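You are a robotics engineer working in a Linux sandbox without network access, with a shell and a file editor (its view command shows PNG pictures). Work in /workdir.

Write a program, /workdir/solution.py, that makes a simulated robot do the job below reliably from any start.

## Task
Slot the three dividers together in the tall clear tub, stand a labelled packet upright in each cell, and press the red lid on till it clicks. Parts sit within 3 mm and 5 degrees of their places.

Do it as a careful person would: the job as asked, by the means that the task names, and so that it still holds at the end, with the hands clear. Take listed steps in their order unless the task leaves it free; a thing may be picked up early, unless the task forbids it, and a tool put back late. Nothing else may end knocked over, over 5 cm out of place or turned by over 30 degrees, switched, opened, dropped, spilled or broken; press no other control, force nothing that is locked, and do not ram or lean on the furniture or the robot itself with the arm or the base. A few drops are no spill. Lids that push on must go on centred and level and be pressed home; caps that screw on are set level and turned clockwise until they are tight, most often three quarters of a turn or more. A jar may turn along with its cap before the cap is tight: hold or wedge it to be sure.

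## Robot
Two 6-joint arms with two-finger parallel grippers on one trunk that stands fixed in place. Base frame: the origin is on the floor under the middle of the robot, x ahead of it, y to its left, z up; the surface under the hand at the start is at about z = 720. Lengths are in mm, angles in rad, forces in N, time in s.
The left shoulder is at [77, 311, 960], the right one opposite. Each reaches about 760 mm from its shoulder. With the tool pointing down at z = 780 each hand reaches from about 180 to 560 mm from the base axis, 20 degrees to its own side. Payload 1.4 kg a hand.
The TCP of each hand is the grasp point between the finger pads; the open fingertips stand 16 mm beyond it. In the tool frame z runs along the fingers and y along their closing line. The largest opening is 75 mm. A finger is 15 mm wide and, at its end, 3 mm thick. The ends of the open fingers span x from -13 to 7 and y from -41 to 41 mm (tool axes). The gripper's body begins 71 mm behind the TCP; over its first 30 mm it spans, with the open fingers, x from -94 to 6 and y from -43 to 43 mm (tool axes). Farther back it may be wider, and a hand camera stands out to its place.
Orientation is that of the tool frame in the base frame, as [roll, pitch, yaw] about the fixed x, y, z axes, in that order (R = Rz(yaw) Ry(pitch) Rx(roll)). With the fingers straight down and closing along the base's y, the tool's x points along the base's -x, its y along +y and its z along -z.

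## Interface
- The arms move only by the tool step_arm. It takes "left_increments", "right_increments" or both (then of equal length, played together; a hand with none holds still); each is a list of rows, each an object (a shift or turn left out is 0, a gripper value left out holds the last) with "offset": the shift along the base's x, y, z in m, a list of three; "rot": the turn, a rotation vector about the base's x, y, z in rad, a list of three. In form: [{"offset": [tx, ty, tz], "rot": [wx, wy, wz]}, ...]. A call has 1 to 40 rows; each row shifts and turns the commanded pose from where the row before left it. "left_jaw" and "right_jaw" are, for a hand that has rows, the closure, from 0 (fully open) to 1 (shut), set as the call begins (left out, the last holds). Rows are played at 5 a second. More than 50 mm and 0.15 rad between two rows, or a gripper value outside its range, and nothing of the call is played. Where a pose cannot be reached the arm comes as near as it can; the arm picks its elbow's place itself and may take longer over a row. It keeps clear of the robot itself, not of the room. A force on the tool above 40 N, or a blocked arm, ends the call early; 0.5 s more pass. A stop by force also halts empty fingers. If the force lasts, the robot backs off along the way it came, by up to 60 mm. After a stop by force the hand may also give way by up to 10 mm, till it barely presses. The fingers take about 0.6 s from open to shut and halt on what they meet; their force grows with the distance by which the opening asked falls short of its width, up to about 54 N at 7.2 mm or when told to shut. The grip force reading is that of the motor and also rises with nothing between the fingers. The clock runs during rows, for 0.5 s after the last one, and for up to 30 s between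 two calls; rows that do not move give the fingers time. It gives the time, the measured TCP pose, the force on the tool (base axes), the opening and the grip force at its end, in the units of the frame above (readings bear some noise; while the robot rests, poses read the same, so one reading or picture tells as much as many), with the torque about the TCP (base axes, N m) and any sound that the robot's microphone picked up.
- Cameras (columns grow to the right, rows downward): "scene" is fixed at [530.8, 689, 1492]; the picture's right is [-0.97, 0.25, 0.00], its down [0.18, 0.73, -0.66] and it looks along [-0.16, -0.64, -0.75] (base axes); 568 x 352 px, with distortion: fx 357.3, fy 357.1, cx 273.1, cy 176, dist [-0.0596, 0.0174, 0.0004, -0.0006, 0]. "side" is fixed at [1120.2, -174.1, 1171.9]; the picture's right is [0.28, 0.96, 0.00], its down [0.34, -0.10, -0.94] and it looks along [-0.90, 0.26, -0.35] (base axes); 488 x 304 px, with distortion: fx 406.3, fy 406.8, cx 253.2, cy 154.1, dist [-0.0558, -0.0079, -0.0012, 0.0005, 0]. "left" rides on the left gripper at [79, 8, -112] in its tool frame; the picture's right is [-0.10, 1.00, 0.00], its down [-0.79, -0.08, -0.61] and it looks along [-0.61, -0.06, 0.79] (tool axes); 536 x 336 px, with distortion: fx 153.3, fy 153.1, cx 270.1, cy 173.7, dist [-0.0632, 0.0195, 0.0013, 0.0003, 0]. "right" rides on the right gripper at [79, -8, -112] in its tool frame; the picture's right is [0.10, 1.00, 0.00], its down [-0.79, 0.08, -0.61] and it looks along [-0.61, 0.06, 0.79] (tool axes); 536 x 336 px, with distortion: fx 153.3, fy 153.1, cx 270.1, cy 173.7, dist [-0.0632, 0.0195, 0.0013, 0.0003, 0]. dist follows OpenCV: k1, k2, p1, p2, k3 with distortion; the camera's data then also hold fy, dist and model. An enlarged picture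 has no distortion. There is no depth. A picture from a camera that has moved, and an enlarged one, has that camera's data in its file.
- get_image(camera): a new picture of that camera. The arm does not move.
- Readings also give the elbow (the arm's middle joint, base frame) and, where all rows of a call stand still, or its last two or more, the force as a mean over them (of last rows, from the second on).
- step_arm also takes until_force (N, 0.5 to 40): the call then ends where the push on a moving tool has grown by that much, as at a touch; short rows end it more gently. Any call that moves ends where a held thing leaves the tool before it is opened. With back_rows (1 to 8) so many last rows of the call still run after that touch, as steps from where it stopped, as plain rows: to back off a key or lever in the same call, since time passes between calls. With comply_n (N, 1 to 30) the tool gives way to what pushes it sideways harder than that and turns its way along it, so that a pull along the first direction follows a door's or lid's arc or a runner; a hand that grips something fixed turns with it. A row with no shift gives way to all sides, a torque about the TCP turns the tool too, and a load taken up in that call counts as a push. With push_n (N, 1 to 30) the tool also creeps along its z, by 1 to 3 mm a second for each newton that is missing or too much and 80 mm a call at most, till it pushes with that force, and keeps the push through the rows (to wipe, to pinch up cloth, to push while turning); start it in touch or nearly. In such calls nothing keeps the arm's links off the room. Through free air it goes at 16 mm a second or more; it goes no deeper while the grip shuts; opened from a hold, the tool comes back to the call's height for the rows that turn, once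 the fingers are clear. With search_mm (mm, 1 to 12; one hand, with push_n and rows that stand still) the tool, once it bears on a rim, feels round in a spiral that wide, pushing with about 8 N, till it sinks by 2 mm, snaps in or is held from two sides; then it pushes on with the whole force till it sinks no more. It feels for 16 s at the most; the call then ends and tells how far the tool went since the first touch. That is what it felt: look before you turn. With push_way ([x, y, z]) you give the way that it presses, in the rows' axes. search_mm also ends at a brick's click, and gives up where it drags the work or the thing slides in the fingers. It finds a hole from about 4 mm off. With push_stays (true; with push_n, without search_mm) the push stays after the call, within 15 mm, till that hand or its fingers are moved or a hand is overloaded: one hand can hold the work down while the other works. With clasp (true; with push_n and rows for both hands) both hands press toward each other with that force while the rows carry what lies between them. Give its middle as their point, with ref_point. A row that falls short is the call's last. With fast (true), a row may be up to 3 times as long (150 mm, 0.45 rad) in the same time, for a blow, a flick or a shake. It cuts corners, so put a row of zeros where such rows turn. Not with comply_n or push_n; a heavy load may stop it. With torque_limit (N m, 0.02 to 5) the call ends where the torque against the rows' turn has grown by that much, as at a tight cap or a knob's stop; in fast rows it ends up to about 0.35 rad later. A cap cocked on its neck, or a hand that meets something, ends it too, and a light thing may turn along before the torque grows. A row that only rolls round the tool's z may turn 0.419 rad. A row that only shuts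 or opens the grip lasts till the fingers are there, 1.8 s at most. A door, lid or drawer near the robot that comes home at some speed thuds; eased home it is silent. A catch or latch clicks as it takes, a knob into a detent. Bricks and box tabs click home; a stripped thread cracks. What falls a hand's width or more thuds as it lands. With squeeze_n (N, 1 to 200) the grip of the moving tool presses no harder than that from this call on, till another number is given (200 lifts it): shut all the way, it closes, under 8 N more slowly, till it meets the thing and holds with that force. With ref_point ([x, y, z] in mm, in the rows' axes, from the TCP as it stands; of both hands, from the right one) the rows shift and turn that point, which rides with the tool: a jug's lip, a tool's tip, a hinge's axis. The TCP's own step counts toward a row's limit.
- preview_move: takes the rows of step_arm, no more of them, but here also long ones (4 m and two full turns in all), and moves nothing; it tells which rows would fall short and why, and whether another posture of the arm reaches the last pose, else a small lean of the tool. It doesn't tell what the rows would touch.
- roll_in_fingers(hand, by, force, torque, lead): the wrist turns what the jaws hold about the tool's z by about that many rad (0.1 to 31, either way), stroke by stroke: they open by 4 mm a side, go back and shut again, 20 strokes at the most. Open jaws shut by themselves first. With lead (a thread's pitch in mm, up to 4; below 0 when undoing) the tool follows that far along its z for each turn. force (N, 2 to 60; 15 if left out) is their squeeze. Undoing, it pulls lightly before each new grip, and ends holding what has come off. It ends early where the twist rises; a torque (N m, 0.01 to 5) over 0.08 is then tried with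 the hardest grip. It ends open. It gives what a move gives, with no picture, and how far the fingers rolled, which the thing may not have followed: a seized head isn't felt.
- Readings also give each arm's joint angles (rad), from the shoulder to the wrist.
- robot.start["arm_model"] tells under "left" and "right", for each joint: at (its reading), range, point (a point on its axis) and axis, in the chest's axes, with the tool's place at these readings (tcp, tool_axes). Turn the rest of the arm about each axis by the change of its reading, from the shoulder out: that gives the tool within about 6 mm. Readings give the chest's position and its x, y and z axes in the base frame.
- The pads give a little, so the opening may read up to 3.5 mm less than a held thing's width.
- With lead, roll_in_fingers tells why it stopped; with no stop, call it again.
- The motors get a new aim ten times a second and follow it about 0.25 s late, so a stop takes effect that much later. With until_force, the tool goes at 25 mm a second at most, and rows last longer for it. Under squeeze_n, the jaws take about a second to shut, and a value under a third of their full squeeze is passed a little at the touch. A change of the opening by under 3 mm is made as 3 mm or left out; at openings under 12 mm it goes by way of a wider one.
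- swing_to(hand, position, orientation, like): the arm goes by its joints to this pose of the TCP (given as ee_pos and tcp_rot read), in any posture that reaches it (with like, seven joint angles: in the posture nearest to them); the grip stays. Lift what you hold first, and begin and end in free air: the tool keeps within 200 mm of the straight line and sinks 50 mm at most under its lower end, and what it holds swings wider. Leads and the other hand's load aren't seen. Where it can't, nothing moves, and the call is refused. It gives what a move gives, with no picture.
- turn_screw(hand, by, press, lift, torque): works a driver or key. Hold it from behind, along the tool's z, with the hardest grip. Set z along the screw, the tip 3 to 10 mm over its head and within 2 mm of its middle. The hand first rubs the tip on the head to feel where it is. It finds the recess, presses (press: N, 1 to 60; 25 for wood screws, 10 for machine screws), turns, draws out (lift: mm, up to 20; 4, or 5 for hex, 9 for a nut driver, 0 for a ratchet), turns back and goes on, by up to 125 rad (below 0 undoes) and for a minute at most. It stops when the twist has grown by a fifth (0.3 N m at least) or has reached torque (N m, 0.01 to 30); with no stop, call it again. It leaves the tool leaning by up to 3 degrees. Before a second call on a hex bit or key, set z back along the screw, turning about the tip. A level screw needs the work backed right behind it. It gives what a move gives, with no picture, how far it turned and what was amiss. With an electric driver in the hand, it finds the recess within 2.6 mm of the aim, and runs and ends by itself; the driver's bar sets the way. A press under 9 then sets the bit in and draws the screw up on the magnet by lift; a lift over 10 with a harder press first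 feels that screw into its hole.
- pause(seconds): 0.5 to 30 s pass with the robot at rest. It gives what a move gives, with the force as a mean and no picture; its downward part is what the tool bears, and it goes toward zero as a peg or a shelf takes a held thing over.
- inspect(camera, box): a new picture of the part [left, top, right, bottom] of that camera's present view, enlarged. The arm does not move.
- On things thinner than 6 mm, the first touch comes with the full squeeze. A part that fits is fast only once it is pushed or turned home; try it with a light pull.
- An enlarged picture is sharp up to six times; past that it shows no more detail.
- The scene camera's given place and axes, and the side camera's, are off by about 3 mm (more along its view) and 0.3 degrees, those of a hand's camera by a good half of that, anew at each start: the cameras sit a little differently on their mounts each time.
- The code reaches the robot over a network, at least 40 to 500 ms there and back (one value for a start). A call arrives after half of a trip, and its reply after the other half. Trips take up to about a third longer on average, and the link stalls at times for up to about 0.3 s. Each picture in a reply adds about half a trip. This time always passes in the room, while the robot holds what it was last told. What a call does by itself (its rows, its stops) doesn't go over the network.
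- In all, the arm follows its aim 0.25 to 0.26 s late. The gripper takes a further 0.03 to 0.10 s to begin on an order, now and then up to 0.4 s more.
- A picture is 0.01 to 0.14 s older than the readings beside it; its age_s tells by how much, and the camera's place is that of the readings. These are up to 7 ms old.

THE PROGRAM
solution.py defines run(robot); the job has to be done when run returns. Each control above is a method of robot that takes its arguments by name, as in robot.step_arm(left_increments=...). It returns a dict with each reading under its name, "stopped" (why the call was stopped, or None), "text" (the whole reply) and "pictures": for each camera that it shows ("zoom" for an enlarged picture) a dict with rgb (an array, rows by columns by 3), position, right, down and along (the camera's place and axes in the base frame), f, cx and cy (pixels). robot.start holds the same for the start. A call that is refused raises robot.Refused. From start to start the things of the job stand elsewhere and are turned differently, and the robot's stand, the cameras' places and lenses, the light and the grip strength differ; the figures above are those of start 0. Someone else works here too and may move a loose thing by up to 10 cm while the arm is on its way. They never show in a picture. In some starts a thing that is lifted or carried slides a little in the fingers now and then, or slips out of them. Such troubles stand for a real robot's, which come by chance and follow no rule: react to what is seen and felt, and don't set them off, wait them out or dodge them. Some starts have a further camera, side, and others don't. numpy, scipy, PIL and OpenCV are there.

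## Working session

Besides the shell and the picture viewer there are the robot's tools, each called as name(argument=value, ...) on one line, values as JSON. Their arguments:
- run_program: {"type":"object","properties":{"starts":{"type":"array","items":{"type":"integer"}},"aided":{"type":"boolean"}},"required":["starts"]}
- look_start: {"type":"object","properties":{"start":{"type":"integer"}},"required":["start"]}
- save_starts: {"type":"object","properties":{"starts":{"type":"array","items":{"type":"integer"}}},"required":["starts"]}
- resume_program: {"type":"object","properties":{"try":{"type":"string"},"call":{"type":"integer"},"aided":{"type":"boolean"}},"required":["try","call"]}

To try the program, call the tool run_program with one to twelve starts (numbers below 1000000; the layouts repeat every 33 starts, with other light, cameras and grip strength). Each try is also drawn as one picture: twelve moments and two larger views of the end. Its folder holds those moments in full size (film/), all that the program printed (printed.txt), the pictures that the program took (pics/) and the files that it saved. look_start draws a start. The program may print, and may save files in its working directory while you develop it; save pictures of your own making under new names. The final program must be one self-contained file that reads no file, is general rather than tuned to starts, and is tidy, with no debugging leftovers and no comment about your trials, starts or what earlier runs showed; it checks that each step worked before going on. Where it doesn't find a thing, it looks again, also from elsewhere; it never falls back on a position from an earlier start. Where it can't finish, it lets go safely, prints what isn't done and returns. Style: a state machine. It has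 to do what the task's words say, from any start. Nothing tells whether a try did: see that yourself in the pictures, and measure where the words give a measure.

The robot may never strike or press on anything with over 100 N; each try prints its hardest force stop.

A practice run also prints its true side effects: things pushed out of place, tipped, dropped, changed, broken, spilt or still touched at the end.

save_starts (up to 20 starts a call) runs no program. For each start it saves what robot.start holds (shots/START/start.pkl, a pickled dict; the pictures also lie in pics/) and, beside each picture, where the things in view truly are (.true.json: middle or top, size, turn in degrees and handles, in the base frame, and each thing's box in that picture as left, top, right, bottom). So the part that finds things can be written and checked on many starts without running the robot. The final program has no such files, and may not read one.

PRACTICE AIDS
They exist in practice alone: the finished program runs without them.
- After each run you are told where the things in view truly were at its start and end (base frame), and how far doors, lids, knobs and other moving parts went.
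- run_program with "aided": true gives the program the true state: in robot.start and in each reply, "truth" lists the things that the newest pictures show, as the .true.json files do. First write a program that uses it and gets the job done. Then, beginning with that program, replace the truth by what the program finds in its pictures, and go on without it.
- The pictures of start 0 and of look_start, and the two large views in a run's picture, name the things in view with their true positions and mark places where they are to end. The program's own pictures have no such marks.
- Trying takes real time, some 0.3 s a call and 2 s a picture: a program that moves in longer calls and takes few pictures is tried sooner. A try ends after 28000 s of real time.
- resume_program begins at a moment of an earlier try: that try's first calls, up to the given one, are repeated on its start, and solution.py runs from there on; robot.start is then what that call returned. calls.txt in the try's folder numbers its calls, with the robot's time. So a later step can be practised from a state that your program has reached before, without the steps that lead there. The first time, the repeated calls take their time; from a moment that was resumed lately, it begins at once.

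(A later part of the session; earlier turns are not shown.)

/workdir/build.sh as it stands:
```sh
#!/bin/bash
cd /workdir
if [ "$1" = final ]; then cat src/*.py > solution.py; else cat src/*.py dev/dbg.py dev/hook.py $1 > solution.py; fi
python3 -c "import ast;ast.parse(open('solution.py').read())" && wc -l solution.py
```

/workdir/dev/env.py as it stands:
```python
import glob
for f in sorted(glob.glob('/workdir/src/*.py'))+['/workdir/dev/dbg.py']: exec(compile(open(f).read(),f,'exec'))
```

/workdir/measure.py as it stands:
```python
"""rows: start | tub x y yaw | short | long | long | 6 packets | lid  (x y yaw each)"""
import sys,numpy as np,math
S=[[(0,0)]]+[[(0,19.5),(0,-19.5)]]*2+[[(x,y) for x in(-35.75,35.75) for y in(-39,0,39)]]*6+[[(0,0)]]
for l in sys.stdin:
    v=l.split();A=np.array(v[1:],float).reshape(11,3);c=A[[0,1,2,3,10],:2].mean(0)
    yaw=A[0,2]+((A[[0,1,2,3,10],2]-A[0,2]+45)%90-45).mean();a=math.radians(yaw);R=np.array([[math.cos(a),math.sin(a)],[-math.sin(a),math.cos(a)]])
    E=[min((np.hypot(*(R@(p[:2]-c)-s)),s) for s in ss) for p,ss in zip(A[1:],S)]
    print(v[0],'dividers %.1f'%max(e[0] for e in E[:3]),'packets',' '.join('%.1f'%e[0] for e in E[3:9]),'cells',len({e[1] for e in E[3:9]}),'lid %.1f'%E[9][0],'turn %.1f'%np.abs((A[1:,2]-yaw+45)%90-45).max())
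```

run_program(starts=[235,236,237,238,239,240,241,242,243,244,245,246])

```text
start 235: the program ran to its end; ended at 813 s after 558 calls; force stops 0; side effects: none; picture: runs/034_start235/film.png
truly, at the start (base frame, mm): tall clear tub middle [483.0, -111.0, 770.0], turned -176.0 degrees; short divider middle [513.0, 35.0, 766.0], turned -15.0 degrees; long divider middle [521.0, 62.0, 766.0], turned -15.0 degrees; long divider middle [506.0, 8.0, 766.0], turned -15.0 degrees; yellow label packet middle [353.0, -233.0, 764.0], turned -72.0 degrees; yellow label packet middle [373.0, -331.0, 764.0], turned 77.0 degrees; yellow label packet middle [361.0, -125.0, 764.0], turned 62.0 degrees; yellow label packet middle [429.0, -240.0, 764.0], turned -135.0 degrees; yellow label packet middle [524.0, -264.0, 764.0], turned 123.0 degrees; yellow label packet middle [442.0, -318.0, 764.0], turned 32.0 degrees; red tub lid middle [465.0, 206.0, 736.0], turned -113.0 degrees; divider rest middle [513.0, 35.0, 734.0], turned -105.0 degrees; small zip bag middle [630.0, 142.0, 722.0]; small zip bag middle [632.0, 32.0, 722.0]; small zip bag middle [635.0, 252.0, 722.0]
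truly, at the end (base frame, mm): tall clear tub middle [477.0, -110.0, 770.0], turned -176.0 degrees; short divider middle [477.0, -110.0, 756.0], turned 95.0 degrees; long divider middle [475.0, -91.0, 756.0], turned 4.0 degrees; long divider middle [479.0, -129.0, 756.0], turned 4.0 degrees; yellow label packet middle [513.0, -107.0, 768.0], turned -176.0 degrees; yellow label packet middle [515.0, -146.0, 768.0], turned 4.0 degrees; yellow label packet middle [441.0, -114.0, 768.0], turned 4.0 degrees; yellow label packet middle [444.0, -153.0, 768.0], turned -176.0 degrees; yellow label packet middle [509.0, -69.0, 768.0], turned -176.0 degrees; yellow label packet middle [438.0, -74.0, 768.0], turned 4.0 degrees; red tub lid middle [477.0, -110.0, 827.0], turned -176.0 degrees
truly, parts that move: kitchen scale tare button slides from 0 (shut) to 2 (open) mm: -0 at the start, -0 to -0 on the way, -0 at the end
Done: three dividers and six packets are in the tub, and the lid has clicked home.

start 236: the program ran to its end; ended at 759 s after 580 calls; force stops 0; side effects: none; picture: runs/034_start236/film.png
truly, at the start (base frame, mm): tall clear tub middle [423.0, -42.0, 770.0], turned 0.0 degrees; short divider middle [461.0, 98.0, 766.0], turned 2.0 degrees; long divider middle [460.0, 126.0, 766.0], turned 2.0 degrees; long divider middle [462.0, 70.0, 766.0], turned 2.0 degrees; yellow label packet middle [351.0, 121.0, 764.0], turned -89.0 degrees; yellow label packet middle [535.0, -69.0, 764.0], turned 97.0 degrees; yellow label packet middle [393.0, -269.0, 764.0], turned 33.0 degrees; yellow label packet middle [497.0, -267.0, 764.0], turned -11.0 degrees; yellow label packet middle [583.0, 22.0, 765.0], turned -110.0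 degrees; yellow label packet middle [489.0, -177.0, 764.0], turned -122.0 degrees; red tub lid middle [440.0, 250.0, 736.0], turned 90.0 degrees; divider rest middle [461.0, 98.0, 734.0], turned -88.0 degrees
truly, at the end (base frame, mm): tall clear tub middle [418.0, -40.0, 770.0], turned 0.0 degrees; short divider middle [418.0, -40.0, 756.0], turned -90.0 degrees; long divider middle [418.0, -21.0, 756.0], turned 0.0 degrees; long divider middle [418.0, -59.0, 756.0], turned 0.0 degrees; yellow label packet middle [454.0, -1.0, 768.0], turned 0.0 degrees; yellow label packet middle [383.0, -39.0, 768.0], turned 0.0 degrees; yellow label packet middle [383.0, -80.0, 768.0], turned 1.0 degrees; yellow label packet middle [382.0, -2.0, 768.0], turned 0.0 degrees; yellow label packet middle [453.0, -40.0, 768.0], turned -179.0 degrees; yellow label packet middle [453.0, -78.0, 768.0], turned 179.0 degrees; red tub lid middle [418.0, -40.0, 827.0], turned 0.0 degrees; divider rest middle [461.0, 98.0, 734.0], turned -89.0 degrees
truly, parts that move: kitchen scale tare button slides from 0 (shut) to 2 (open) mm: -0 at the start, -0 to -0 on the way, -0 at the end
Done: three dividers and six packets are in the tub, and the lid has clicked home.

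start 237: the program ran to its end; ended at 898 s after 608 calls; force stops 0; side effects: none; picture: runs/034_start237/film.png
truly, at the start (base frame, mm): tall clear tub middle [520.0, -137.0, 770.0], turned -79.0 degrees; short divider middle [442.0, 8.0, 766.0], turned -6.0 degrees; long divider middle [445.0, 36.0, 766.0], turned -6.0 degrees; long divider middle [439.0, -20.0, 766.0], turned -6.0 degrees; yellow label packet middle [529.0, -250.0, 764.0], turned 179.0 degrees; yellow label packet middle [400.0, -137.0, 764.0], turned -142.0 degrees; yellow label packet middle [387.0, -368.0, 764.0], turned 84.0 degrees; yellow label packet middle [447.0, -384.0, 764.0], turned -93.0 degrees; yellow label packet middle [565.0, -380.0, 764.0], turned 24.0 degrees; yellow label packet middle [445.0, -278.0, 764.0], turned 138.0 degrees; red tub lid middle [536.0, 209.0, 738.0], turned -20.0 degrees; divider rest middle [442.0, 8.0, 734.0], turned -96.0 degrees
truly, at the end (base frame, mm): tall clear tub middle [522.0, -123.0, 770.0], turned -15.0 degrees; short divider middle [522.0, -123.0, 756.0], turned 75.0 degrees; long divider middle [526.0, -104.0, 756.0], turned -15.0 degrees; long divider middle [516.0, -142.0, 756.0], turned -15.0 degrees; yellow label packet middle [556.0, -132.0, 768.0], turned 165.0 degrees; yellow label packet middle [497.0, -77.0, 768.0], turned 165.0 degrees; yellow label packet middle [486.0, -114.0, 768.0], turned -15.0 degrees; yellow label packet middle [476.0, -152.0, 768.0], turned -15.0 degrees; yellow label packet middle [566.0, -95.0, 768.0], turned -15.0 degrees; yellow label packet middle [546.0, -171.0, 768.0], turned 165.0 degrees; red tub lid middle [522.0, -123.0, 827.0], turned -15.0 degrees
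truly, parts that move: kitchen scale tare button slides from 0 (shut) to 2 (open) mm: -0 at the start, -0 to -0 on the way, -0 at the end
Done: three dividers and six packets are in the tub, and the lid has clicked home.

start 238: the program ran to its end; ended at 915 s after 543 calls; force stops 0; side effects: none; picture: runs/034_start238/film.png
truly, at the start (base frame, mm): tall clear tub middle [401.0, -151.0, 770.0], turned 75.0 degrees; short divider middle [441.0, 13.0, 766.0], turned 1.0 degrees; long divider middle [441.0, 41.0, 766.0], turned 1.0 degrees; long divider middle [442.0, -15.0, 766.0], turned 1.0 degrees; yellow label packet middle [360.0, -356.0, 764.0], turned -96.0 degrees; yellow label packet middle [307.0, -299.0, 764.0], turned -70.0 degrees; yellow label packet middle [527.0, -80.0, 764.0], turned 50.0 degrees; yellow label packet middle [483.0, -353.0, 764.0], turned 107.0 degrees; yellow label packet middle [499.0, -280.0, 764.0], turned 179.0 degrees; yellow label packet middle [515.0, -189.0, 764.0], turned -107.0 degrees; red tub lid middle [490.0, 238.0, 736.0], turned 64.0 degrees; divider rest middle [441.0, 13.0, 734.0], turned -89.0 degrees; small zip bag middle [580.0, 92.0, 722.0]; small zip bag middle [583.0, -18.0, 722.0]; small zip bag middle [596.0, 197.0, 722.0]; torn zip bag middle [675.0, 92.0, 722.0]
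truly, at the end (base frame, mm): tall clear tub middle [398.0, -147.0, 770.0], turned 76.0 degrees; short divider middle [398.0, -147.0, 756.0], turned -14.0 degrees; long divider middle [380.0, -142.0, 756.0], turned 76.0 degrees; long divider middle [417.0, -151.0, 756.0], turned 76.0 degrees; yellow label packet middle [368.0, -103.0, 768.0], turned -104.0 degrees; yellow label packet middle [427.0, -192.0, 768.0], turned 75.0 degrees; yellow label packet middle [389.0, -181.0, 768.0], turned 76.0 degrees; yellow label packet middle [444.0, -122.0, 768.0], turned -104.0 degrees; yellow label packet middle [352.0, -171.0, 768.0], turned -105.0 degrees; yellow label packet middle [407.0, -114.0, 768.0], turned -104.0 degrees; red tub lid middle [398.0, -147.0, 827.0], turned -104.0 degrees; flour scoop middle [600.0, -280.0, 736.0], turned -86.0 degrees
truly, parts that move: kitchen scale tare button slides from 0 (shut) to 2 (open) mm: -0 at the start, -0 to -0 on the way, -0 at the end
Done: three dividers and six packets are in the tub, and the lid has clicked home.

start 239: the program ran to its end; ended at 910 s after 590 calls; force stops 0; side effects: none; picture: runs/034_start239/film.png
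truly, at the start (base frame, mm): tall clear tub middle [521.0, -98.0, 770.0], turned -97.0 degrees; short divider middle [447.0, 61.0, 766.0], turned 14.0 degrees; long divider middle [440.0, 88.0, 766.0], turned 14.0 degrees; long divider middle [453.0, 33.0, 766.0], turned 14.0 degrees; yellow label packet middle [359.0, -68.0, 764.0], turned -64.0 degrees; yellow label packet middle [435.0, -230.0, 764.0], turned 114.0 degrees; yellow label packet middle [358.0, -288.0, 764.0], turned 95.0 degrees; yellow label packet middle [457.0, -323.0, 764.0], turned 54.0 degrees; yellow label packet middle [572.0, -249.0, 764.0], turned -102.0 degrees; yellow label packet middle [519.0, -316.0, 764.0], turned 85.0 degrees; red tub lid middle [544.0, 241.0, 738.0], turned 36.0 degrees
truly, at the end (base frame, mm): tall clear tub middle [461.0, -124.0, 770.0], turned 150.0 degrees; short divider middle [461.0, -124.0, 756.0], turned 59.0 degrees; long divider middle [471.0, -107.0, 756.0], turned -30.0 degrees; long divider middle [452.0, -141.0, 756.0], turned -30.0 degrees; yellow label packet middle [430.0, -106.0, 768.0], turned 150.0 degrees; yellow label packet middle [451.0, -73.0, 768.0], turned 149.0 degrees; yellow label packet middle [491.0, -142.0, 768.0], turned -31.0 degrees; yellow label packet middle [471.0, -176.0, 768.0], turned -31.0 degrees; yellow label packet middle [511.0, -108.0, 768.0], turned 149.0 degrees; yellow label packet middle [410.0, -139.0, 768.0], turned -31.0 degrees; red tub lid middle [461.0, -124.0, 827.0], turned -31.0 degrees; divider rest middle [447.0, 61.0, 734.0], turned -76.0 degrees
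truly, parts that move: kitchen scale tare button slides from 0 (shut) to 2 (open) mm: -0 at the start, -0 to -0 on the way, -0 at the end
Done: three dividers and six packets are in the tub, and the lid has clicked home.

start 240: the program ran to its end; ended at 800 s after 603 calls; force stops 0; side effects: none; picture: runs/034_start240/film.png
truly, at the start (base frame, mm): tall clear tub middle [513.0, -121.0, 770.0], turned -75.0 degrees; short divider middle [443.0, 37.0, 766.0], turned 16.0 degrees; long divider middle [435.0, 64.0, 766.0], turned 16.0 degrees; long divider middle [451.0, 10.0, 766.0], turned 16.0 degrees; yellow label packet middle [398.0, -342.0, 764.0], turned 116.0 degrees; yellow label packet middle [529.0, -351.0, 764.0], turned -7.0 degrees; yellow label packet middle [375.0, -268.0, 764.0], turned -30.0 degrees; yellow label packet middle [380.0, -121.0, 764.0], turned -68.0 degrees; yellow label packet middle [554.0, -263.0, 764.0], turned -101.0 degrees; yellow label packet middle [613.0, -406.0, 764.0], turned 14.0 degrees; red tub lid middle [453.0, 242.0, 736.0], turned -30.0 degrees
truly, at the end (base frame, mm): tall clear tub middle [503.0, -103.0, 770.0], turned -15.0 degrees; short divider middle [504.0, -103.0, 756.0], turned 74.0 degrees; long divider middle [499.0, -121.0, 756.0], turned -15.0 degrees; long divider middle [509.0, -84.0, 756.0], turned -15.0 degrees; yellow label packet middle [460.0, -131.0, 768.0], turned 165.0 degrees; yellow label packet middle [538.0, -111.0, 768.0], turned -15.0 degrees; yellow label packet middle [528.0, -149.0, 768.0], turned -16.0 degrees; yellow label packet middle [469.0, -92.0, 768.0], turned 164.0 degrees; yellow label packet middle [480.0, -54.0, 768.0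], turned 165.0 degrees; yellow label packet middle [548.0, -74.0, 768.0], turned -16.0 degrees; red tub lid middle [503.0, -103.0, 827.0], turned -16.0 degrees
truly, parts that move: kitchen scale tare button slides from 0 (shut) to 2 (open) mm: -0 at the start, -0 to -0 on the way, -0 at the end
Done: three dividers and six packets are in the tub, and the lid has clicked home.

start 241: the program ran to its end; ended at 795 s after 602 calls; force stops 0; side effects: none; picture: runs/034_start241/film.png
truly, at the start (base frame, mm): tall clear tub middle [410.0, 3.0, 770.0], turned -84.0 degrees; short divider middle [451.0, 158.0, 766.0], turned -1.0 degrees; long divider middle [452.0, 186.0, 766.0], turned -1.0 degrees; long divider middle [450.0, 130.0, 766.0], turned -1.0 degrees; yellow label packet middle [333.0, 161.0, 764.0], turned 14.0 degrees; yellow label packet middle [430.0, -189.0, 764.0], turned 57.0 degrees; yellow label packet middle [357.0, -179.0, 764.0], turned -168.0 degrees; yellow label packet middle [319.0, -294.0, 764.0], turned -159.0 degrees; yellow label packet middle [596.0, 2.0, 764.0], turned 64.0 degrees; yellow label packet middle [303.0, -108.0, 764.0], turned 121.0 degrees; red tub lid middle [524.0, 306.0, 738.0], turned -82.0 degrees; divider rest middle [451.0, 158.0, 734.0], turned -91.0 degrees; small zip bag middle [562.0, 176.0, 722.0]; small zip bag middle [580.0, 79.0, 722.0]; flour scoop middle [600.0, -180.0, 736.0], turned -86.0 degrees
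truly, at the end (base frame, mm): tall clear tub middle [408.0, 3.0, 770.0], turned -84.0 degrees; short divider middle [407.0, 3.0, 756.0], turned 6.0 degrees; long divider middle [387.0, 2.0, 756.0], turned -84.0 degrees; long divider middle [427.0, 4.0, 756.0], turned -84.0 degrees; yellow label packet middle [366.0, 34.0, 768.0], turned -84.0 degrees; yellow label packet middle [373.0, -36.0, 768.0], turned 96.0 degrees; yellow label packet middle [411.0, -32.0, 768.0], turned -84.0 degrees; yellow label packet middle [450.0, -28.0, 768.0], turned -84.0 degrees; yellow label packet middle [403.0, 37.0, 768.0], turned 96.0 degrees; yellow label packet middle [444.0, 42.0, 768.0], turned 96.0 degrees; red tub lid middle [408.0, 3.0, 827.0], turned 96.0 degrees; divider rest middle [451.0, 159.0, 734.0], turned -91.0 degrees; small zip bag middle [594.0, 301.0, 722.0]; small zip bag middle [562.0, 176.0, 722.0]
truly, parts that move: kitchen scale tare button slides from 0 (shut) to 2 (open) mm: -0 at the start, -0 to -0 on the way, -0 at the end
Done: three dividers and six packets are in the tub, and the lid has clicked home.

start 242: the program ran to its end; ended at 852 s after 576 calls; force stops 0; side effects: none; picture: runs/034_start242/film.png
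truly, at the start (base frame, mm): tall clear tub middle [466.0, -37.0, 770.0], turned -110.0 degrees; short divider middle [437.0, 122.0, 766.0], turned 0.0 degrees; long divider middle [437.0, 150.0, 766.0], turned 0.0 degrees; long divider middle [437.0, 94.0, 766.0], turned 0.0 degrees; yellow label packet middle [315.0, -131.0, 764.0], turned -153.0 degrees; yellow label packet middle [322.0, 19.0, 764.0], turned 149.0 degrees; yellow label packet middle [329.0, -309.0, 764.0], turned 127.0 degrees; yellow label packet middle [429.0, -267.0, 764.0], turned 61.0 degrees; yellow label packet middle [472.0, -192.0, 764.0], turned -155.0 degrees; yellow label packet middle [338.0, -230.0, 764.0], turned -166.0 degrees; red tub lid middle [403.0, 365.0, 736.0], turned -132.0 degrees; divider rest middle [437.0, 122.0, 734.0], turned -90.0 degrees; flour scoop middle [600.0, -180.0, 736.0], turned -86.0 degrees; small zip bag middle [585.0, 302.0, 722.0]
truly, at the end (base frame, mm): tall clear tub middle [461.0, -36.0, 770.0], turned -110.0 degrees; short divider middle [461.0, -37.0, 756.0], turned -20.0 degrees; long divider middle [442.0, -30.0, 756.0], turned -111.0 degrees; long divider middle [480.0, -43.0, 756.0], turned 70.0 degrees; yellow label packet middle [437.0, 9.0, 768.0], turned -110.0 degrees; yellow label packet middle [472.0, -4.0, 768.0], turned -110.0 degrees; yellow label packet middle [410.0, -58.0, 768.0], turned -111.0 degrees; yellow label packet middle [510.0, -16.0, 768.0], turned 70.0 degrees; yellow label packet middle [447.0, -71.0, 768.0], turned -110.0 degrees; yellow label packet middle [485.0, -85.0, 768.0], turned -109.0 degrees; red tub lid middle [461.0, -36.0, 827.0], turned 70.0 degrees; divider rest middle [437.0, 122.0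, 734.0], turned -90.0 degrees; small zip bag middle [585.0, 302.0, 722.0]
truly, parts that move: kitchen scale tare button slides from 0 (shut) to 2 (open) mm: -0 at the start, -0 to -0 on the way, -0 at the end
Done: three dividers and six packets are in the tub, and the lid has clicked home.

start 243: the program ran to its end; ended at 1021 s after 630 calls; force stops 0; side effects: none; picture: runs/034_start243/film.png
truly, at the start (base frame, mm): tall clear tub middle [549.0, -18.0, 770.0], turned -101.0 degrees; short divider middle [525.0, 149.0, 766.0], turned 2.0 degrees; long divider middle [524.0, 177.0, 766.0], turned 2.0 degrees; long divider middle [526.0, 121.0, 766.0], turned 2.0 degrees; yellow label packet middle [409.0, 129.0, 764.0], turned 170.0 degrees; yellow label packet middle [426.0, -136.0, 764.0], turned -12.0 degrees; yellow label packet middle [503.0, -172.0, 764.0], turned -136.0 degrees; yellow label packet middle [408.0, 56.0, 764.0], turned -101.0 degrees; yellow label packet middle [425.0, -211.0, 764.0], turned -12.0 degrees; yellow label packet middle [437.0, -31.0, 764.0], turned -72.0 degrees; red tub lid middle [581.0, 285.0, 738.0], turned -7.0 degrees
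truly, at the end (base frame, mm): tall clear tub middle [530.0, 35.0, 770.0], turned 2.0 degrees; short divider middle [531.0, 35.0, 756.0], turned -88.0 degrees; long divider middle [531.0, 15.0, 756.0], turned 2.0 degrees; long divider middle [530.0, 54.0, 756.0], turned 2.0 degrees; yellow label packet middle [563.0, 74.0, 768.0], turned -179.0 degrees; yellow label packet middle [493.0, -6.0, 768.0], turned 1.0 degrees; yellow label packet middle [493.0, 33.0, 768.0], turned -178.0 degrees; yellow label packet middle [493.0, 73.0, 768.0], turned 2.0 degrees; yellow label packet middle [565.0, -5.0, 768.0], turned 1.0 degrees; yellow label packet middle [566.0, 36.0, 768.0], turned 3.0 degrees; red tub lid middle [530.0, 35.0, 827.0], turned 2.0 degrees; divider rest middle [525.0, 149.0, 734.0], turned -88.0 degrees
truly, parts that move: kitchen scale tare button slides from 0 (shut) to 2 (open) mm: -0 at the start, -0 to -0 on the way, -0 at the end
Done: three dividers and six packets are in the tub, and the lid has clicked home.

start 244: the program ran to its end; ended at 811 s after 581 calls; force stops 0; side effects: none; picture: runs/034_start244/film.png
truly, at the start (base frame, mm): tall clear tub middle [490.0, -85.0, 770.0], turned -90.0 degrees; short divider middle [570.0, 81.0, 766.0], turned 14.0 degrees; long divider middle [563.0, 108.0, 766.0], turned 14.0 degrees; long divider middle [577.0, 54.0, 766.0], turned 14.0 degrees; yellow label packet middle [375.0, -232.0, 764.0], turned 127.0 degrees; yellow label packet middle [505.0, -222.0, 764.0], turned 170.0 degrees; yellow label packet middle [374.0, -37.0, 764.0], turned 175.0 degrees; yellow label packet middle [469.0, -317.0, 764.0], turned -30.0 degrees; yellow label packet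 middle [358.0, -328.0, 764.0], turned 154.0 degrees; yellow label packet middle [370.0, -121.0, 764.0], turned 82.0 degrees; red tub lid middle [500.0, 275.0, 736.0], turned -19.0 degrees; divider rest middle [570.0, 81.0, 734.0], turned -76.0 degrees; flour scoop middle [650.0, -230.0, 736.0], turned -86.0 degrees; small zip bag middle [632.0, 32.0, 722.0]
truly, at the end (base frame, mm): tall clear tub middle [486.0, -84.0, 770.0], turned -90.0 degrees; short divider middle [487.0, -84.0, 756.0], turned 0.0 degrees; long divider middle [467.0, -84.0, 756.0], turned -90.0 degrees; long divider middle [506.0, -83.0, 756.0], turned 90.0 degrees; yellow label packet middle [526.0, -47.0, 768.0], turned -90.0 degrees; yellow label packet middle [527.0, -120.0, 768.0], turned -89.0 degrees; yellow label packet middle [448.0, -48.0, 768.0], turned -91.0 degrees; yellow label packet middle [486.0, -121.0, 768.0], turned 89.0 degrees; yellow label packet middle [448.0, -120.0, 768.0], turned -91.0 degrees; yellow label packet middle [486.0, -49.0, 768.0], turned 90.0 degrees; red tub lid middle [486.0, -84.0, 827.0], turned -90.0 degrees
truly, parts that move: kitchen scale tare button slides from 0 (shut) to 2 (open) mm: -0 at the start, -0 to -0 on the way, -0 at the end
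Done: three dividers and six packets are in the tub, and the lid has clicked home.

start 245: the program ran to its end; ended at 956 s after 731 calls; force stops 0; side effects: none; picture: runs/034_start245/film.png
truly, at the start (base frame, mm): tall clear tub middle [528.0, -144.0, 770.0], turned -100.0 degrees; short divider middle [523.0, 37.0, 766.0], turned 22.0 degrees; long divider middle [513.0, 63.0, 766.0], turned 22.0 degrees; long divider middle [533.0, 11.0, 766.0], turned 22.0 degrees; yellow label packet middle [410.0, -144.0, 764.0], turned 64.0 degrees; yellow label packet middle [396.0, 11.0, 764.0], turned -124.0 degrees; yellow label packet middle [565.0, -298.0, 764.0], turned -48.0 degrees; yellow label packet middle [456.0, -368.0, 764.0], turned -79.0 degrees; yellow label packet middle [399.0, -371.0, 764.0], turned -96.0 degrees; yellow label packet middle [441.0, -290.0, 764.0], turned 49.0 degrees; red tub lid middle [568.0, 249.0, 736.0], turned -106.0 degrees; divider rest middle [523.0, 37.0, 734.0], turned -68.0 degrees; flour scoop middle [700.0, -280.0, 736.0], turned -86.0 degrees
truly, at the end (base frame, mm): tall clear tub middle [524.0, -143.0, 770.0], turned -99.0 degrees; short divider middle [524.0, -143.0, 756.0], turned -9.0 degrees; long divider middle [543.0, -146.0, 756.0], turned 81.0 degrees; long divider middle [505.0, -140.0, 756.0], turned 81.0 degrees; yellow label packet middle [479.0, -172.0, 768.0], turned 81.0 degrees; yellow label packet middle [569.0, -113.0, 768.0], turned -98.0 degrees; yellow label packet middle [531.0, -107.0, 768.0], turned 81.0 degrees; yellow label packet middle [491.0, -100.0, 768.0], turned 81.0 degrees; yellow label packet middle [517.0, -178.0, 768.0], turned 81.0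 degrees; yellow label packet middle [559.0, -184.0, 768.0], turned 81.0 degrees; red tub lid middle [524.0, -143.0, 827.0], turned -99.0 degrees
truly, parts that move: kitchen scale tare button slides from 0 (shut) to 2 (open) mm: -0 at the start, -0 to -0 on the way, -0 at the end
Done: three dividers and six packets are in the tub, and the lid has clicked home.

start 246: the program ran to its end; ended at 912 s after 564 calls; force stops 0; side effects: none; picture: runs/034_start246/film.png
truly, at the start (base frame, mm): tall clear tub middle [440.0, -85.0, 770.0], turned -90.0 degrees; short divider middle [502.0, 53.0, 766.0], turned -8.0 degrees; long divider middle [506.0, 81.0, 766.0], turned -8.0 degrees; long divider middle [498.0, 25.0, 766.0], turned -8.0 degrees; yellow label packet middle [321.0, -239.0, 764.0], turned -101.0 degrees; yellow label packet middle [310.0, -361.0, 764.0], turned -17.0 degrees; yellow label packet middle [492.0, -210.0, 764.0], turned 72.0 degrees; yellow label packet middle [386.0, -273.0, 764.0], turned -99.0 degrees; yellow label packet middle [312.0, -48.0, 764.0], turned -96.0 degrees; yellow label packet middle [458.0, -294.0, 764.0], turned 171.0 degrees; red tub lid middle [512.0, 246.0, 738.0], turned 79.0 degrees; divider rest middle [502.0, 53.0, 734.0], turned -98.0 degrees; small zip bag middle [585.0, 138.0, 722.0]; small zip bag middle [582.0, 32.0, 722.0]; flour scoop middle [600.0, -230.0, 736.0], turned -86.0 degrees; small zip bag middle [592.0, 251.0, 722.0]
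truly, at the end (base frame, mm): tall clear tub middle [437.0, -83.0, 770.0], turned -90.0 degrees; short divider middle [437.0, -83.0, 756.0], turned 0.0 degrees; long divider middle [456.0, -84.0, 756.0], turned -90.0 degrees; long divider middle [417.0, -84.0, 756.0], turned -90.0 degrees; yellow label packet middle [437.0, -49.0, 768.0], turned -90.0 degrees; yellow label packet middle [398.0, -118.0, 768.0], turned 89.0 degrees; yellow label packet middle [475.0, -47.0, 768.0], turned 90.0 degrees; yellow label packet middle [398.0, -47.0, 768.0], turned -91.0 degrees; yellow label packet middle [436.0, -119.0, 768.0], turned -91.0 degrees; yellow label packet middle [475.0, -119.0, 768.0], turned -90.0 degrees; red tub lid middle [437.0, -83.0, 827.0], turned -90.0 degrees; small zip bag middle [592.0, 251.0, 722.0]; flour scoop middle [600.0, -230.0, 736.0], turned -86.0 degrees
truly, parts that move: kitchen scale tare button slides from 0 (shut) to 2 (open) mm: -0 at the start, -0 to -0 on the way, -0 at the end
Done: three dividers and six packets are in the tub, and the lid has clicked home.
```

```bash
cd /workdir && python3 measure.py <<'EOF'
235 477 -110 -176 477 -110 95 475 -91 4 479 -129 4 513 -107 -176 515 -146 4 441 -114 4 444 -153 -176 509 -69 -176 438 -74 4 477 -110 -176
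236 418 -40 0 418 -40 -90 418 -21 0 418 -59 0 454 -1 0 383 -39 0 383 -80 1 382 -2 0 453 -40 -179 453 -78 179 418 -40 0
237 522 -123 -15 522 -123 75 526 -104 -15 516 -142 -15 556 -132 165 497 -77 165 486 -114 -15 476 -152 -15 566 -95 -15 546 -171 165 522 -123 -15
238 398 -147 76 398 -147 -14 380 -142 76 417 -151 76 368 -103 -104 427 -192 75 389 -181 76 444 -122 -104 352 -171 -105 407 -114 -104 398 -147 -104
239 461 -124 150 461 -124 59 471 -107 -30 452 -141 -30 430 -106 150 451 -73 149 491 -142 -31 471 -176 -31 511 -108 149 410 -139 -31 461 -124 -31
240 503 -103 -15 504 -103 74 499 -121 -15 509 -84 -15 460 -131 165 538 -111 -15 528 -149 -16 469 -92 164 480 -54 165 548 -74 -16 503 -103 -16
241 408 3 -84 407 3 6 387 2 -84 427 4 -84 366 34 -84 373 -36 96 411 -32 -84 450 -28 -84 403 37 96 444 42 96 408 3 96
242 461 -36 -110 461 -37 -20 442 -30 -111 480 -43 70 437 9 -110 472 -4 -110 410 -58 -111 510 -16 70 447 -71 -110 485 -85 -109 461 -36 70
243 530 35 2 531 35 -88 531 15 2 530 54 2 563 74 -179 493 -6 1 493 33 -178 493 73 2 565 -5 1 566 36 3 530 35 2
244 486 -84 -90 487 -84 0 467 -84 -90 506 -83 90 526 -47 -90 527 -120 -89 448 -48 -91 486 -121 89 448 -120 -91 486 -49 90 486 -84 -90
245 524 -143 -99 524 -143 -9 543 -146 81 505 -140 81 479 -172 81 569 -113 -98 531 -107 81 491 -100 81 517 -178 81 559 -184 81 524 -143 -99
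246 437 -83 -90 437 -83 0 456 -84 -90 417 -84 -90 437 -49 -90 398 -118 89 475 -47 90 398 -47 -91 436 -119 -91 475 -119 -90 437 -83 -90
EOF
ls runs/034_start245; grep -il "thud" runs/034_*/calls.txt; head -c 600 runs/034_start245/calls.txt
```

```text
235 dividers 0.7 packets 0.5 0.6 1.4 1.5 0.9 0.6 cells 6 lid 0.0 turn 0.8
236 dividers 0.5 packets 0.2 1.2 1.2 1.0 0.8 1.2 cells 6 lid 0.0 turn 1.0
237 dividers 0.7 packets 0.3 0.9 1.1 1.1 0.5 1.1 cells 6 lid 0.4 turn 0.0
238 dividers 0.7 packets 1.1 1.1 0.7 0.8 1.1 1.9 cells 6 lid 0.3 turn 1.0
239 dividers 0.7 packets 0.4 1.2 1.0 1.3 0.9 0.8 cells 6 lid 0.2 turn 0.6
240 dividers 0.8 packets 1.2 1.3 0.9 1.3 1.8 0.8 cells 6 lid 0.6 turn 0.6
241 dividers 1.4 packets 1.2 0.9 0.6 0.5 1.7 1.7 cells 6 lid 0.6 turn 0.0
242 dividers 0.8 packets 1.6 1.8 2.6 0.3 2.0 1.6 cells 6 lid 0.4 turn 1.2
243 dividers 0.6 packets 2.0 3.1 1.8 0.6 3.2 0.1 cells 6 lid 0.4 turn 1.0
244 dividers 0.8 packets 1.2 1.7 0.6 1.5 0.8 1.0 cells 6 lid 0.4 turn 1.0
245 dividers 0.3 packets 0.9 1.2 1.6 1.6 1.4 2.1 cells 6 lid 0.0 turn 1.0
246 dividers 0.7 packets 1.4 1.2 1.0 0.7 0.8 0.8 cells 6 lid 0.4 turn 1.0
calls.txt
film
film.png
pics
printed.txt
solution.py
1 6.8 s step_arm
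2 7.6 s step_arm
3 12.1 s step_arm
4 12.9 s step_arm
5 13.0 s inspect
6 13.7 s inspect
7 14.3 s inspect
8 15.0 s inspect
9 15.4 s inspect
10 16.1 s inspect
11 17.0 s inspect
12 17.7 s inspect
13 18.0 s inspect
14 18.4 s inspect
15 18.7 s inspect
16 19.1 s inspect
17 19.4 s inspect
18 19.6 s inspect
19 19.9 s inspect
20 20.2 s inspect
21 20.5 s inspect
22 20.8 s inspect
23 21.0 s inspect
24 22.0 s inspect
25 22.1 s inspect
26 23.1 s inspect
27 23.2 s inspect
28 23.4 s inspect
29 24.9 s inspect
30 25.0 s inspect
31 25.2 s inspect
32 26.6 s inspect
33 26.8 s inspect
34 26.9 s ins
```

View /workdir/runs/034_start245/film.png

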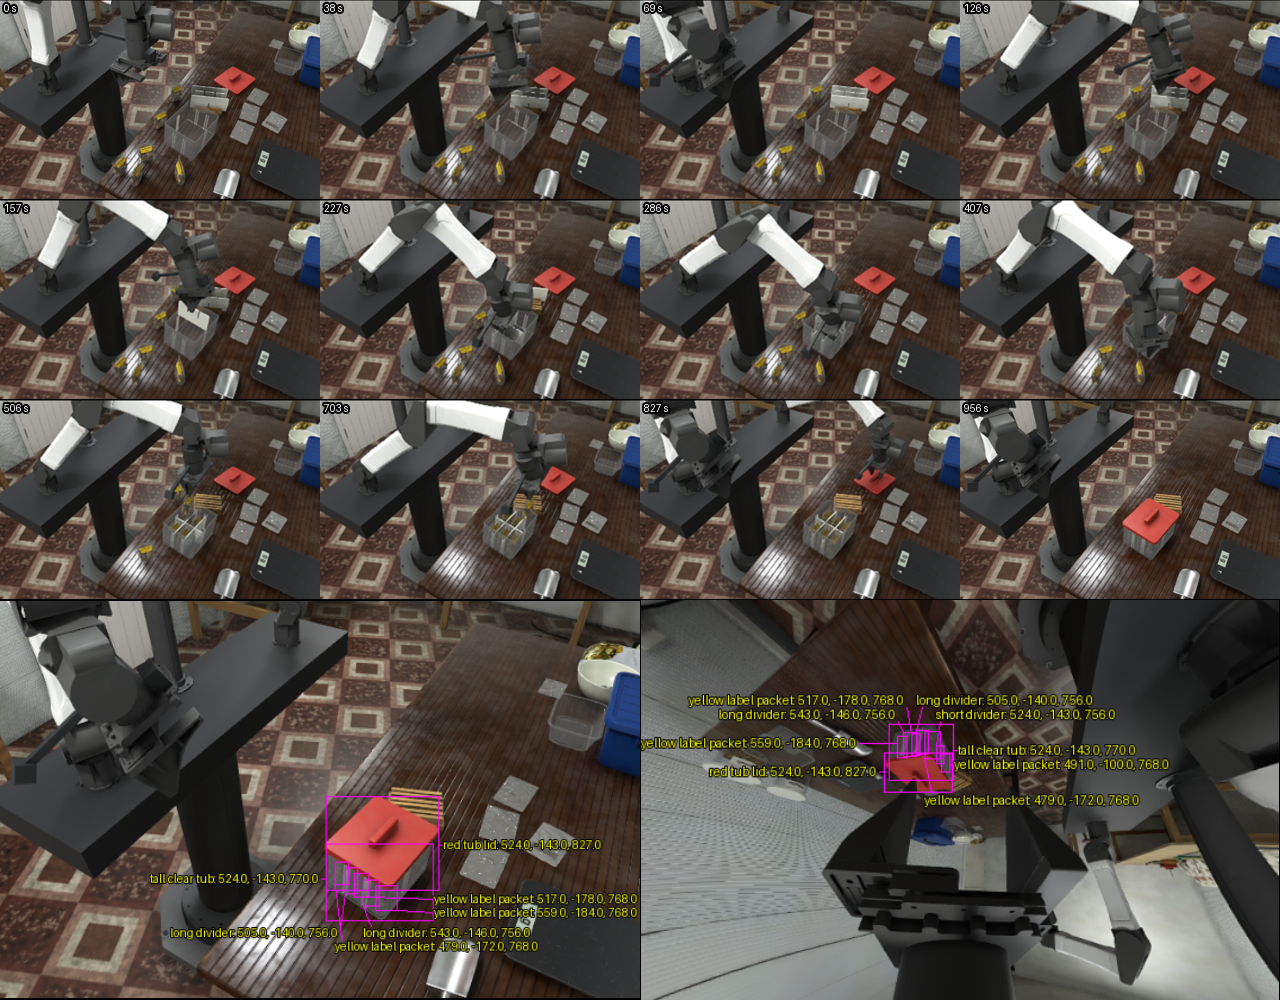

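```bash
cd /workdir && tail -95 runs/034_start243/calls.txt | awk '{printf "%s:%s:%s ", $1,$2,substr($4,1,1)}'; echo; ls runs/034_start243/pics | tail -8; cat > solution.py <<'EOF'
def run(robot):
    robot.get_image(camera="scene")
EOF
```

```text
536:878.3:i 537:878.7:i 538:884.8:s 539:885.1:i 540:885.6:i 541:886.0:i 542:888.2:s 543:889.8:s 544:890.1:i 545:890.5:i 546:890.9:i 547:895.5:s 548:895.9:i 549:896.3:i 550:896.7:i 551:901.2:s 552:901.5:i 553:901.9:i 554:902.4:i 555:907.8:s 556:909.4:s 557:911.0:s 558:911.2:i 559:911.7:i 560:912.1:i 561:914.5:s 562:916.9:s 563:918.7:s 564:919.0:i 565:919.5:i 566:919.9:i 567:923.4:s 568:927.8:s 569:928.1:i 570:928.5:i 571:929.0:i 572:929.6:i 573:930.0:i 574:930.5:i 575:933.8:s 576:934.1:i 577:934.5:i 578:935.0:i 579:937.0:s 580:938.8:s 581:941.8:s 582:943.5:s 583:945.0:s 584:946.6:s 585:949.8:s 586:953.6:s 587:954.0:i 588:954.5:i 589:954.9:i 590:960.0:s 591:960.3:i 592:960.7:i 593:961.2:i 594:963.4:s 595:965.0:s 596:965.3:i 597:965.7:i 598:966.1:i 599:969.0:s 600:970.6:s 601:970.9:i 602:971.3:i 603:971.7:i 604:975.1:s 605:975.4:i 606:975.9:i 607:976.2:i 608:979.1:s 609:981.4:s 610:983.0:s 611:983.3:i 612:983.7:i 613:984.1:i 614:986.7:s 615:988.5:s 616:988.8:i 617:989.2:i 618:989.6:i 619:991.7:s 620:994.1:s 621:1000.7:s 622:1002.1:s 623:1004.5:s 624:1006.2:s 625:1006.5:i 626:1006.9:i 627:1007.4:i 628:1016.9:s 629:1020.2:s 630:1021.3:s 
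669_zoom.json
669_zoom.png
677_zoom.json
677_zoom.png
678_zoom.json
678_zoom.png
679_zoom.json
679_zoom.png
```

resume_program(try="034_start243", call=566)

```text
start 243: the program ran to its end; ended at 921 s after 1 calls; force stops 0; side effects: none; picture: runs/035_start243/film.png
truly, at the start (base frame, mm): tall clear tub middle [549.0, -18.0, 770.0], turned -101.0 degrees; short divider middle [525.0, 149.0, 766.0], turned 2.0 degrees; long divider middle [524.0, 177.0, 766.0], turned 2.0 degrees; long divider middle [526.0, 121.0, 766.0], turned 2.0 degrees; yellow label packet middle [409.0, 129.0, 764.0], turned 170.0 degrees; yellow label packet middle [426.0, -136.0, 764.0], turned -12.0 degrees; yellow label packet middle [503.0, -172.0, 764.0], turned -136.0 degrees; yellow label packet middle [408.0, 56.0, 764.0], turned -101.0 degrees; yellow label packet middle [425.0, -211.0, 764.0], turned -12.0 degrees; yellow label packet middle [437.0, -31.0, 764.0], turned -72.0 degrees; red tub lid middle [581.0, 285.0, 738.0], turned -7.0 degrees
truly, at the end (base frame, mm): tall clear tub middle [531.0, 35.0, 770.0], turned 2.0 degrees; short divider middle [531.0, 35.0, 756.0], turned -88.0 degrees; long divider middle [532.0, 15.0, 756.0], turned 2.0 degrees; long divider middle [530.0, 55.0, 756.0], turned 2.0 degrees; yellow label packet middle [563.0, 74.0, 768.0], turned -179.0 degrees; yellow label packet middle [493.0, -6.0, 768.0], turned 1.0 degrees; yellow label packet middle [493.0, 34.0, 768.0], turned -178.0 degrees; yellow label packet middle [493.0, 73.0, 768.0], turned 2.0 degrees; yellow label packet middle [565.0, -5.0, 768.0], turned 1.0 degrees; yellow label packet middle [566.0, 37.0, 768.0], turned 3.0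 degrees; red tub lid middle [581.0, 285.0, 738.0], turned -7.0 degrees; divider rest middle [525.0, 149.0, 734.0], turned -88.0 degrees; small zip bag middle [682.0, 132.0, 722.0]; flour scoop middle [700.0, -130.0, 736.0], turned -86.0 degrees; kitchen scale tare button middle [774.0, -15.0, 739.0], slid to -0.0 (shut 0.0, open 2.0); small zip bag middle [685.0, 243.0, 722.0]
truly, parts that move: kitchen scale tare button slides from 0 (shut) to 2 (open) mm: -0 at the start, -0 to -0 on the way, -0 at the end
```

```bash
cd /workdir && ls runs/034_start243/pics | wc -l; ./build.sh; cat dev/replay.py
```

```text
772
1766 solution.py
"""python3 dev/replay.py RUN [upto call] [patch.py]: feeds a run's logged replies to the present source"""
import os;os.environ['OMP_NUM_THREADS']=os.environ['OPENBLAS_NUM_THREADS']='1'
exec(open('/workdir/dev/env.py').read());exec(compile(open('/workdir/dev/hook.py').read(),'hook','exec'))
class Done(BaseException): pass
def decode(r):
    r=dict(r)
    if r.get('pictures'): r['pictures']={c:dict(p,rgb=cv2.imdecode(p['rgb'],1)) for c,p in r['pictures'].items()}
    return r
class Replay:
    Refused=RuntimeError
    def __init__(s,run,upto=1e9): s.log=pickle.load(open(glob.glob(f'/workdir/runs/{run}*/log.pkl')[0] if '_' not in run else f'/workdir/runs/{run}/log.pkl','rb'));s.start=s.log[0][2];s.i=0;s.upto=upto
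    def __getattr__(s,name):
        def f(**k):
            s.i+=1
            while s.i<len(s.log) and s.log[s.i][0]=='inspect': s.i+=1
            if s.i>=min(len(s.log),s.upto): raise Done
            return s.log[s.i][2]
        return f
    def inspect(s,camera,box):
        j=s.i+1;c=[]
        while j<len(s.log) and s.log[j][0]=='inspect':
            if s.log[j][1]['camera']==camera: c.append((norm(np.array(box)-s.log[j][1]['box']),j))
            j+=1
        if not c: print('no picture',s.i,camera);raise Done
        return decode(s.log[min(c)[1]][2])
def replay(name,upto=1e9):
    Dev.save=False;Dev.dir='/tmp/rp';os.makedirs(Dev.dir,exist_ok=True);Dev.log=[];Dev.n=0
    try: run(Replay(name,upto))
    except Done: pass
if __name__=='__main__':
    if len(sys.argv)>3: exec(open(sys.argv[3]).read())
    replay(sys.argv[1],int(sys.argv[2]) if len(sys.argv)>2 else 1e9)
```

run_program(starts=[243,242,144,177], aided=true)

```text
start 243: the program ran to its end; ended at 229 s after 115 calls; force stops 0; side effects: none; picture: runs/036_start243/film.png
truly, at the start (base frame, mm): tall clear tub middle [549.0, -18.0, 770.0], turned -101.0 degrees; short divider middle [525.0, 149.0, 766.0], turned 2.0 degrees; long divider middle [524.0, 177.0, 766.0], turned 2.0 degrees; long divider middle [526.0, 121.0, 766.0], turned 2.0 degrees; yellow label packet middle [409.0, 129.0, 764.0], turned 170.0 degrees; yellow label packet middle [426.0, -136.0, 764.0], turned -12.0 degrees; yellow label packet middle [503.0, -172.0, 764.0], turned -136.0 degrees; yellow label packet middle [408.0, 56.0, 764.0], turned -101.0 degrees; yellow label packet middle [425.0, -211.0, 764.0], turned -12.0 degrees; yellow label packet middle [437.0, -31.0, 764.0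], turned -72.0 degrees; red tub lid middle [581.0, 285.0, 738.0], turned -7.0 degrees
truly, at the end (base frame, mm): tall clear tub middle [548.0, -17.0, 770.0], turned -101.0 degrees; short divider middle [548.0, -18.0, 756.0], turned -11.0 degrees; long divider middle [524.0, 177.0, 766.0], turned 2.0 degrees; long divider middle [526.0, 121.0, 766.0], turned 2.0 degrees; yellow label packet middle [409.0, 129.0, 764.0], turned 170.0 degrees; yellow label packet middle [426.0, -136.0, 764.0], turned -12.0 degrees; yellow label packet middle [503.0, -172.0, 764.0], turned -136.0 degrees; yellow label packet middle [408.0, 56.0, 764.0], turned -101.0 degrees; yellow label packet middle [425.0, -211.0, 764.0], turned -12.0 degrees; yellow label packet middle [437.0, -31.0, 764.0], turned -72.0 degrees; red tub lid middle [581.0, 285.0, 738.0], turned -7.0 degrees; divider rest middle [525.0, 149.0, 734.0], turned -88.0 degrees
truly, parts that move: kitchen scale tare button slides from 0 (shut) to 2 (open) mm: -0 at the start, -0 to -0 on the way, -0 at the end
ABANDON c112 289s
Not finished: could not reach to put the long divider in its place. Still open: long divider not in place (2), packet not in place (6), lid not in place (1), lid not clicked home.
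END c115 310s

start 242: the program ran to its end; ended at 880 s after 603 calls; force stops 0; side effects: none; picture: runs/036_start242/film.png
truly, at the start (base frame, mm): tall clear tub middle [466.0, -37.0, 770.0], turned -110.0 degrees; short divider middle [437.0, 122.0, 766.0], turned 0.0 degrees; long divider middle [437.0, 150.0, 766.0], turned 0.0 degrees; long divider middle [437.0, 94.0, 766.0], turned 0.0 degrees; yellow label packet middle [315.0, -131.0, 764.0], turned -153.0 degrees; yellow label packet middle [322.0, 19.0, 764.0], turned 149.0 degrees; yellow label packet middle [329.0, -309.0, 764.0], turned 127.0 degrees; yellow label packet middle [429.0, -267.0, 764.0], turned 61.0 degrees; yellow label packet middle [472.0, -192.0, 764.0], turned -155.0 degrees; yellow label packet middle [338.0, -230.0, 764.0], turned -166.0 degrees; red tub lid middle [403.0, 365.0, 736.0], turned -132.0 degrees; divider rest middle [437.0, 122.0, 734.0], turned -90.0 degrees; flour scoop middle [600.0, -180.0, 736.0], turned -86.0 degrees; small zip bag middle [585.0, 302.0, 722.0]
truly, at the end (base frame, mm): tall clear tub middle [463.0, -40.0, 770.0], turned -110.0 degrees; short divider middle [463.0, -40.0, 756.0], turned -20.0 degrees; long divider middle [444.0, -33.0, 756.0], turned -110.0 degrees; long divider middle [482.0, -46.0, 756.0], turned 70.0 degrees; yellow label packet middle [438.0, 6.0, 768.0], turned -109.0 degrees; yellow label packet middle [475.0, -8.0, 768.0], turned -109.0 degrees; yellow label packet middle [413.0, -61.0, 768.0], turned -111.0 degrees; yellow label packet middle [512.0, -20.0, 768.0], turned 70.0 degrees; yellow label packet middle [451.0, -74.0, 768.0], turned -110.0 degrees; yellow label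 packet middle [487.0, -87.0, 768.0], turned -110.0 degrees; red tub lid middle [463.0, -40.0, 827.0], turned 70.0 degrees; divider rest middle [437.0, 122.0, 734.0], turned -90.0 degrees; small zip bag middle [585.0, 302.0, 722.0]
truly, parts that move: kitchen scale tare button slides from 0 (shut) to 2 (open) mm: -0 at the start, -0 to -0 on the way, -0 at the end
PRESS c584 1211s
   TEXT 595 heard: snap
Done: three dividers and six packets are in the tub, and the lid has clicked home.
END c603 1259s

start 144: the program ran to its end; ended at 270 s after 170 calls; force stops 0; side effects: none; picture: runs/036_start144/film.png
truly, at the start (base frame, mm): tall clear tub middle [549.0, -18.0, 770.0], turned -101.0 degrees; short divider middle [525.0, 149.0, 766.0], turned 2.0 degrees; long divider middle [524.0, 177.0, 766.0], turned 2.0 degrees; long divider middle [526.0, 121.0, 766.0], turned 2.0 degrees; yellow label packet middle [409.0, 129.0, 764.0], turned 169.0 degrees; yellow label packet middle [426.0, -136.0, 764.0], turned -12.0 degrees; yellow label packet middle [503.0, -172.0, 764.0], turned -136.0 degrees; yellow label packet middle [408.0, 56.0, 764.0], turned -101.0 degrees; yellow label packet middle [425.0, -211.0, 764.0], turned -12.0 degrees; yellow label packet middle [437.0, -31.0, 764.0], turned -72.0 degrees; red tub lid middle [581.0, 285.0, 738.0], turned -7.0 degrees; divider rest middle [525.0, 149.0, 734.0], turned -88.0 degrees
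truly, at the end (base frame, mm): tall clear tub middle [540.0, -13.0, 770.0], turned -102.0 degrees; short divider middle [540.0, -13.0, 756.0], turned -12.0 degrees; long divider middle [521.0, -10.0, 756.0], turned -102.0 degrees; long divider middle [526.0, 122.0, 766.0], turned 2.0 degrees; yellow label packet middle [409.0, 129.0, 764.0], turned 169.0 degrees; yellow label packet middle [426.0, -136.0, 764.0], turned -12.0 degrees; yellow label packet middle [503.0, -172.0, 764.0], turned -136.0 degrees; yellow label packet middle [408.0, 56.0, 764.0], turned -101.0 degrees; yellow label packet middle [425.0, -211.0, 764.0], turned -12.0 degrees; yellow label packet middle [437.0, -31.0, 764.0], turned -72.0 degrees; red tub lid middle [581.0, 285.0, 738.0], turned -7.0 degrees; divider rest middle [525.0, 150.0, 734.0], turned -88.0 degrees
truly, parts that move: kitchen scale tare button slides from 0 (shut) to 2 (open) mm: -0 at the start, -0 to -0 on the way, -0 at the end
ABANDON c167 391s
Not finished: could not reach to put the long divider in its place. Still open: long divider not in place (1), packet not in place (6), lid not in place (1), lid not clicked home.
END c170 410s

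start 177: the program ran to its end; ended at 220 s after 111 calls; force stops 0; side effects: none; picture: runs/036_start177/film.png
truly, at the start (base frame, mm): tall clear tub middle [549.0, -18.0, 770.0], turned -101.0 degrees; short divider middle [525.0, 149.0, 766.0], turned 2.0 degrees; long divider middle [524.0, 177.0, 766.0], turned 2.0 degrees; long divider middle [526.0, 121.0, 766.0], turned 2.0 degrees; yellow label packet middle [409.0, 129.0, 764.0], turned 170.0 degrees; yellow label packet middle [426.0, -136.0, 764.0], turned -12.0 degrees; yellow label packet middle [503.0, -172.0, 764.0], turned -136.0 degrees; yellow label packet middle [408.0, 56.0, 764.0], turned -101.0 degrees; yellow label packet middle [425.0, -211.0, 764.0], turned -12.0 degrees; yellow label packet middle [437.0, -31.0, 764.0], turned -72.0 degrees; red tub lid middle [581.0, 285.0, 738.0], turned -7.0 degrees; divider rest middle [525.0, 149.0, 734.0], turned -88.0 degrees
truly, at the end (base frame, mm): tall clear tub middle [548.0, -17.0, 770.0], turned -101.0 degrees; short divider middle [548.0, -17.0, 756.0], turned -11.0 degrees; long divider middle [524.0, 177.0, 766.0], turned 2.0 degrees; long divider middle [526.0, 121.0, 766.0], turned 2.0 degrees; yellow label packet middle [409.0, 129.0, 764.0], turned 170.0 degrees; yellow label packet middle [426.0, -136.0, 764.0], turned -12.0 degrees; yellow label packet middle [503.0, -172.0, 764.0], turned -136.0 degrees; yellow label packet middle [408.0, 56.0, 764.0], turned -101.0 degrees; yellow label packet middle [425.0, -211.0, 764.0], turned -12.0 degrees; yellow label packet middle [437.0, -31.0, 764.0], turned -72.0 degrees; red tub lid middle [581.0, 285.0, 738.0], turned -7.0 degrees; divider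 rest middle [525.0, 149.0, 734.0], turned -88.0 degrees
truly, parts that move: kitchen scale tare button slides from 0 (shut) to 2 (open) mm: -0 at the start, -0 to -0 on the way, -0 at the end
ABANDON c108 279s
Not finished: could not reach to put the long divider in its place. Still open: long divider not in place (2), packet not in place (6), lid not in place (1), lid not clicked home.
END c111 300s
```

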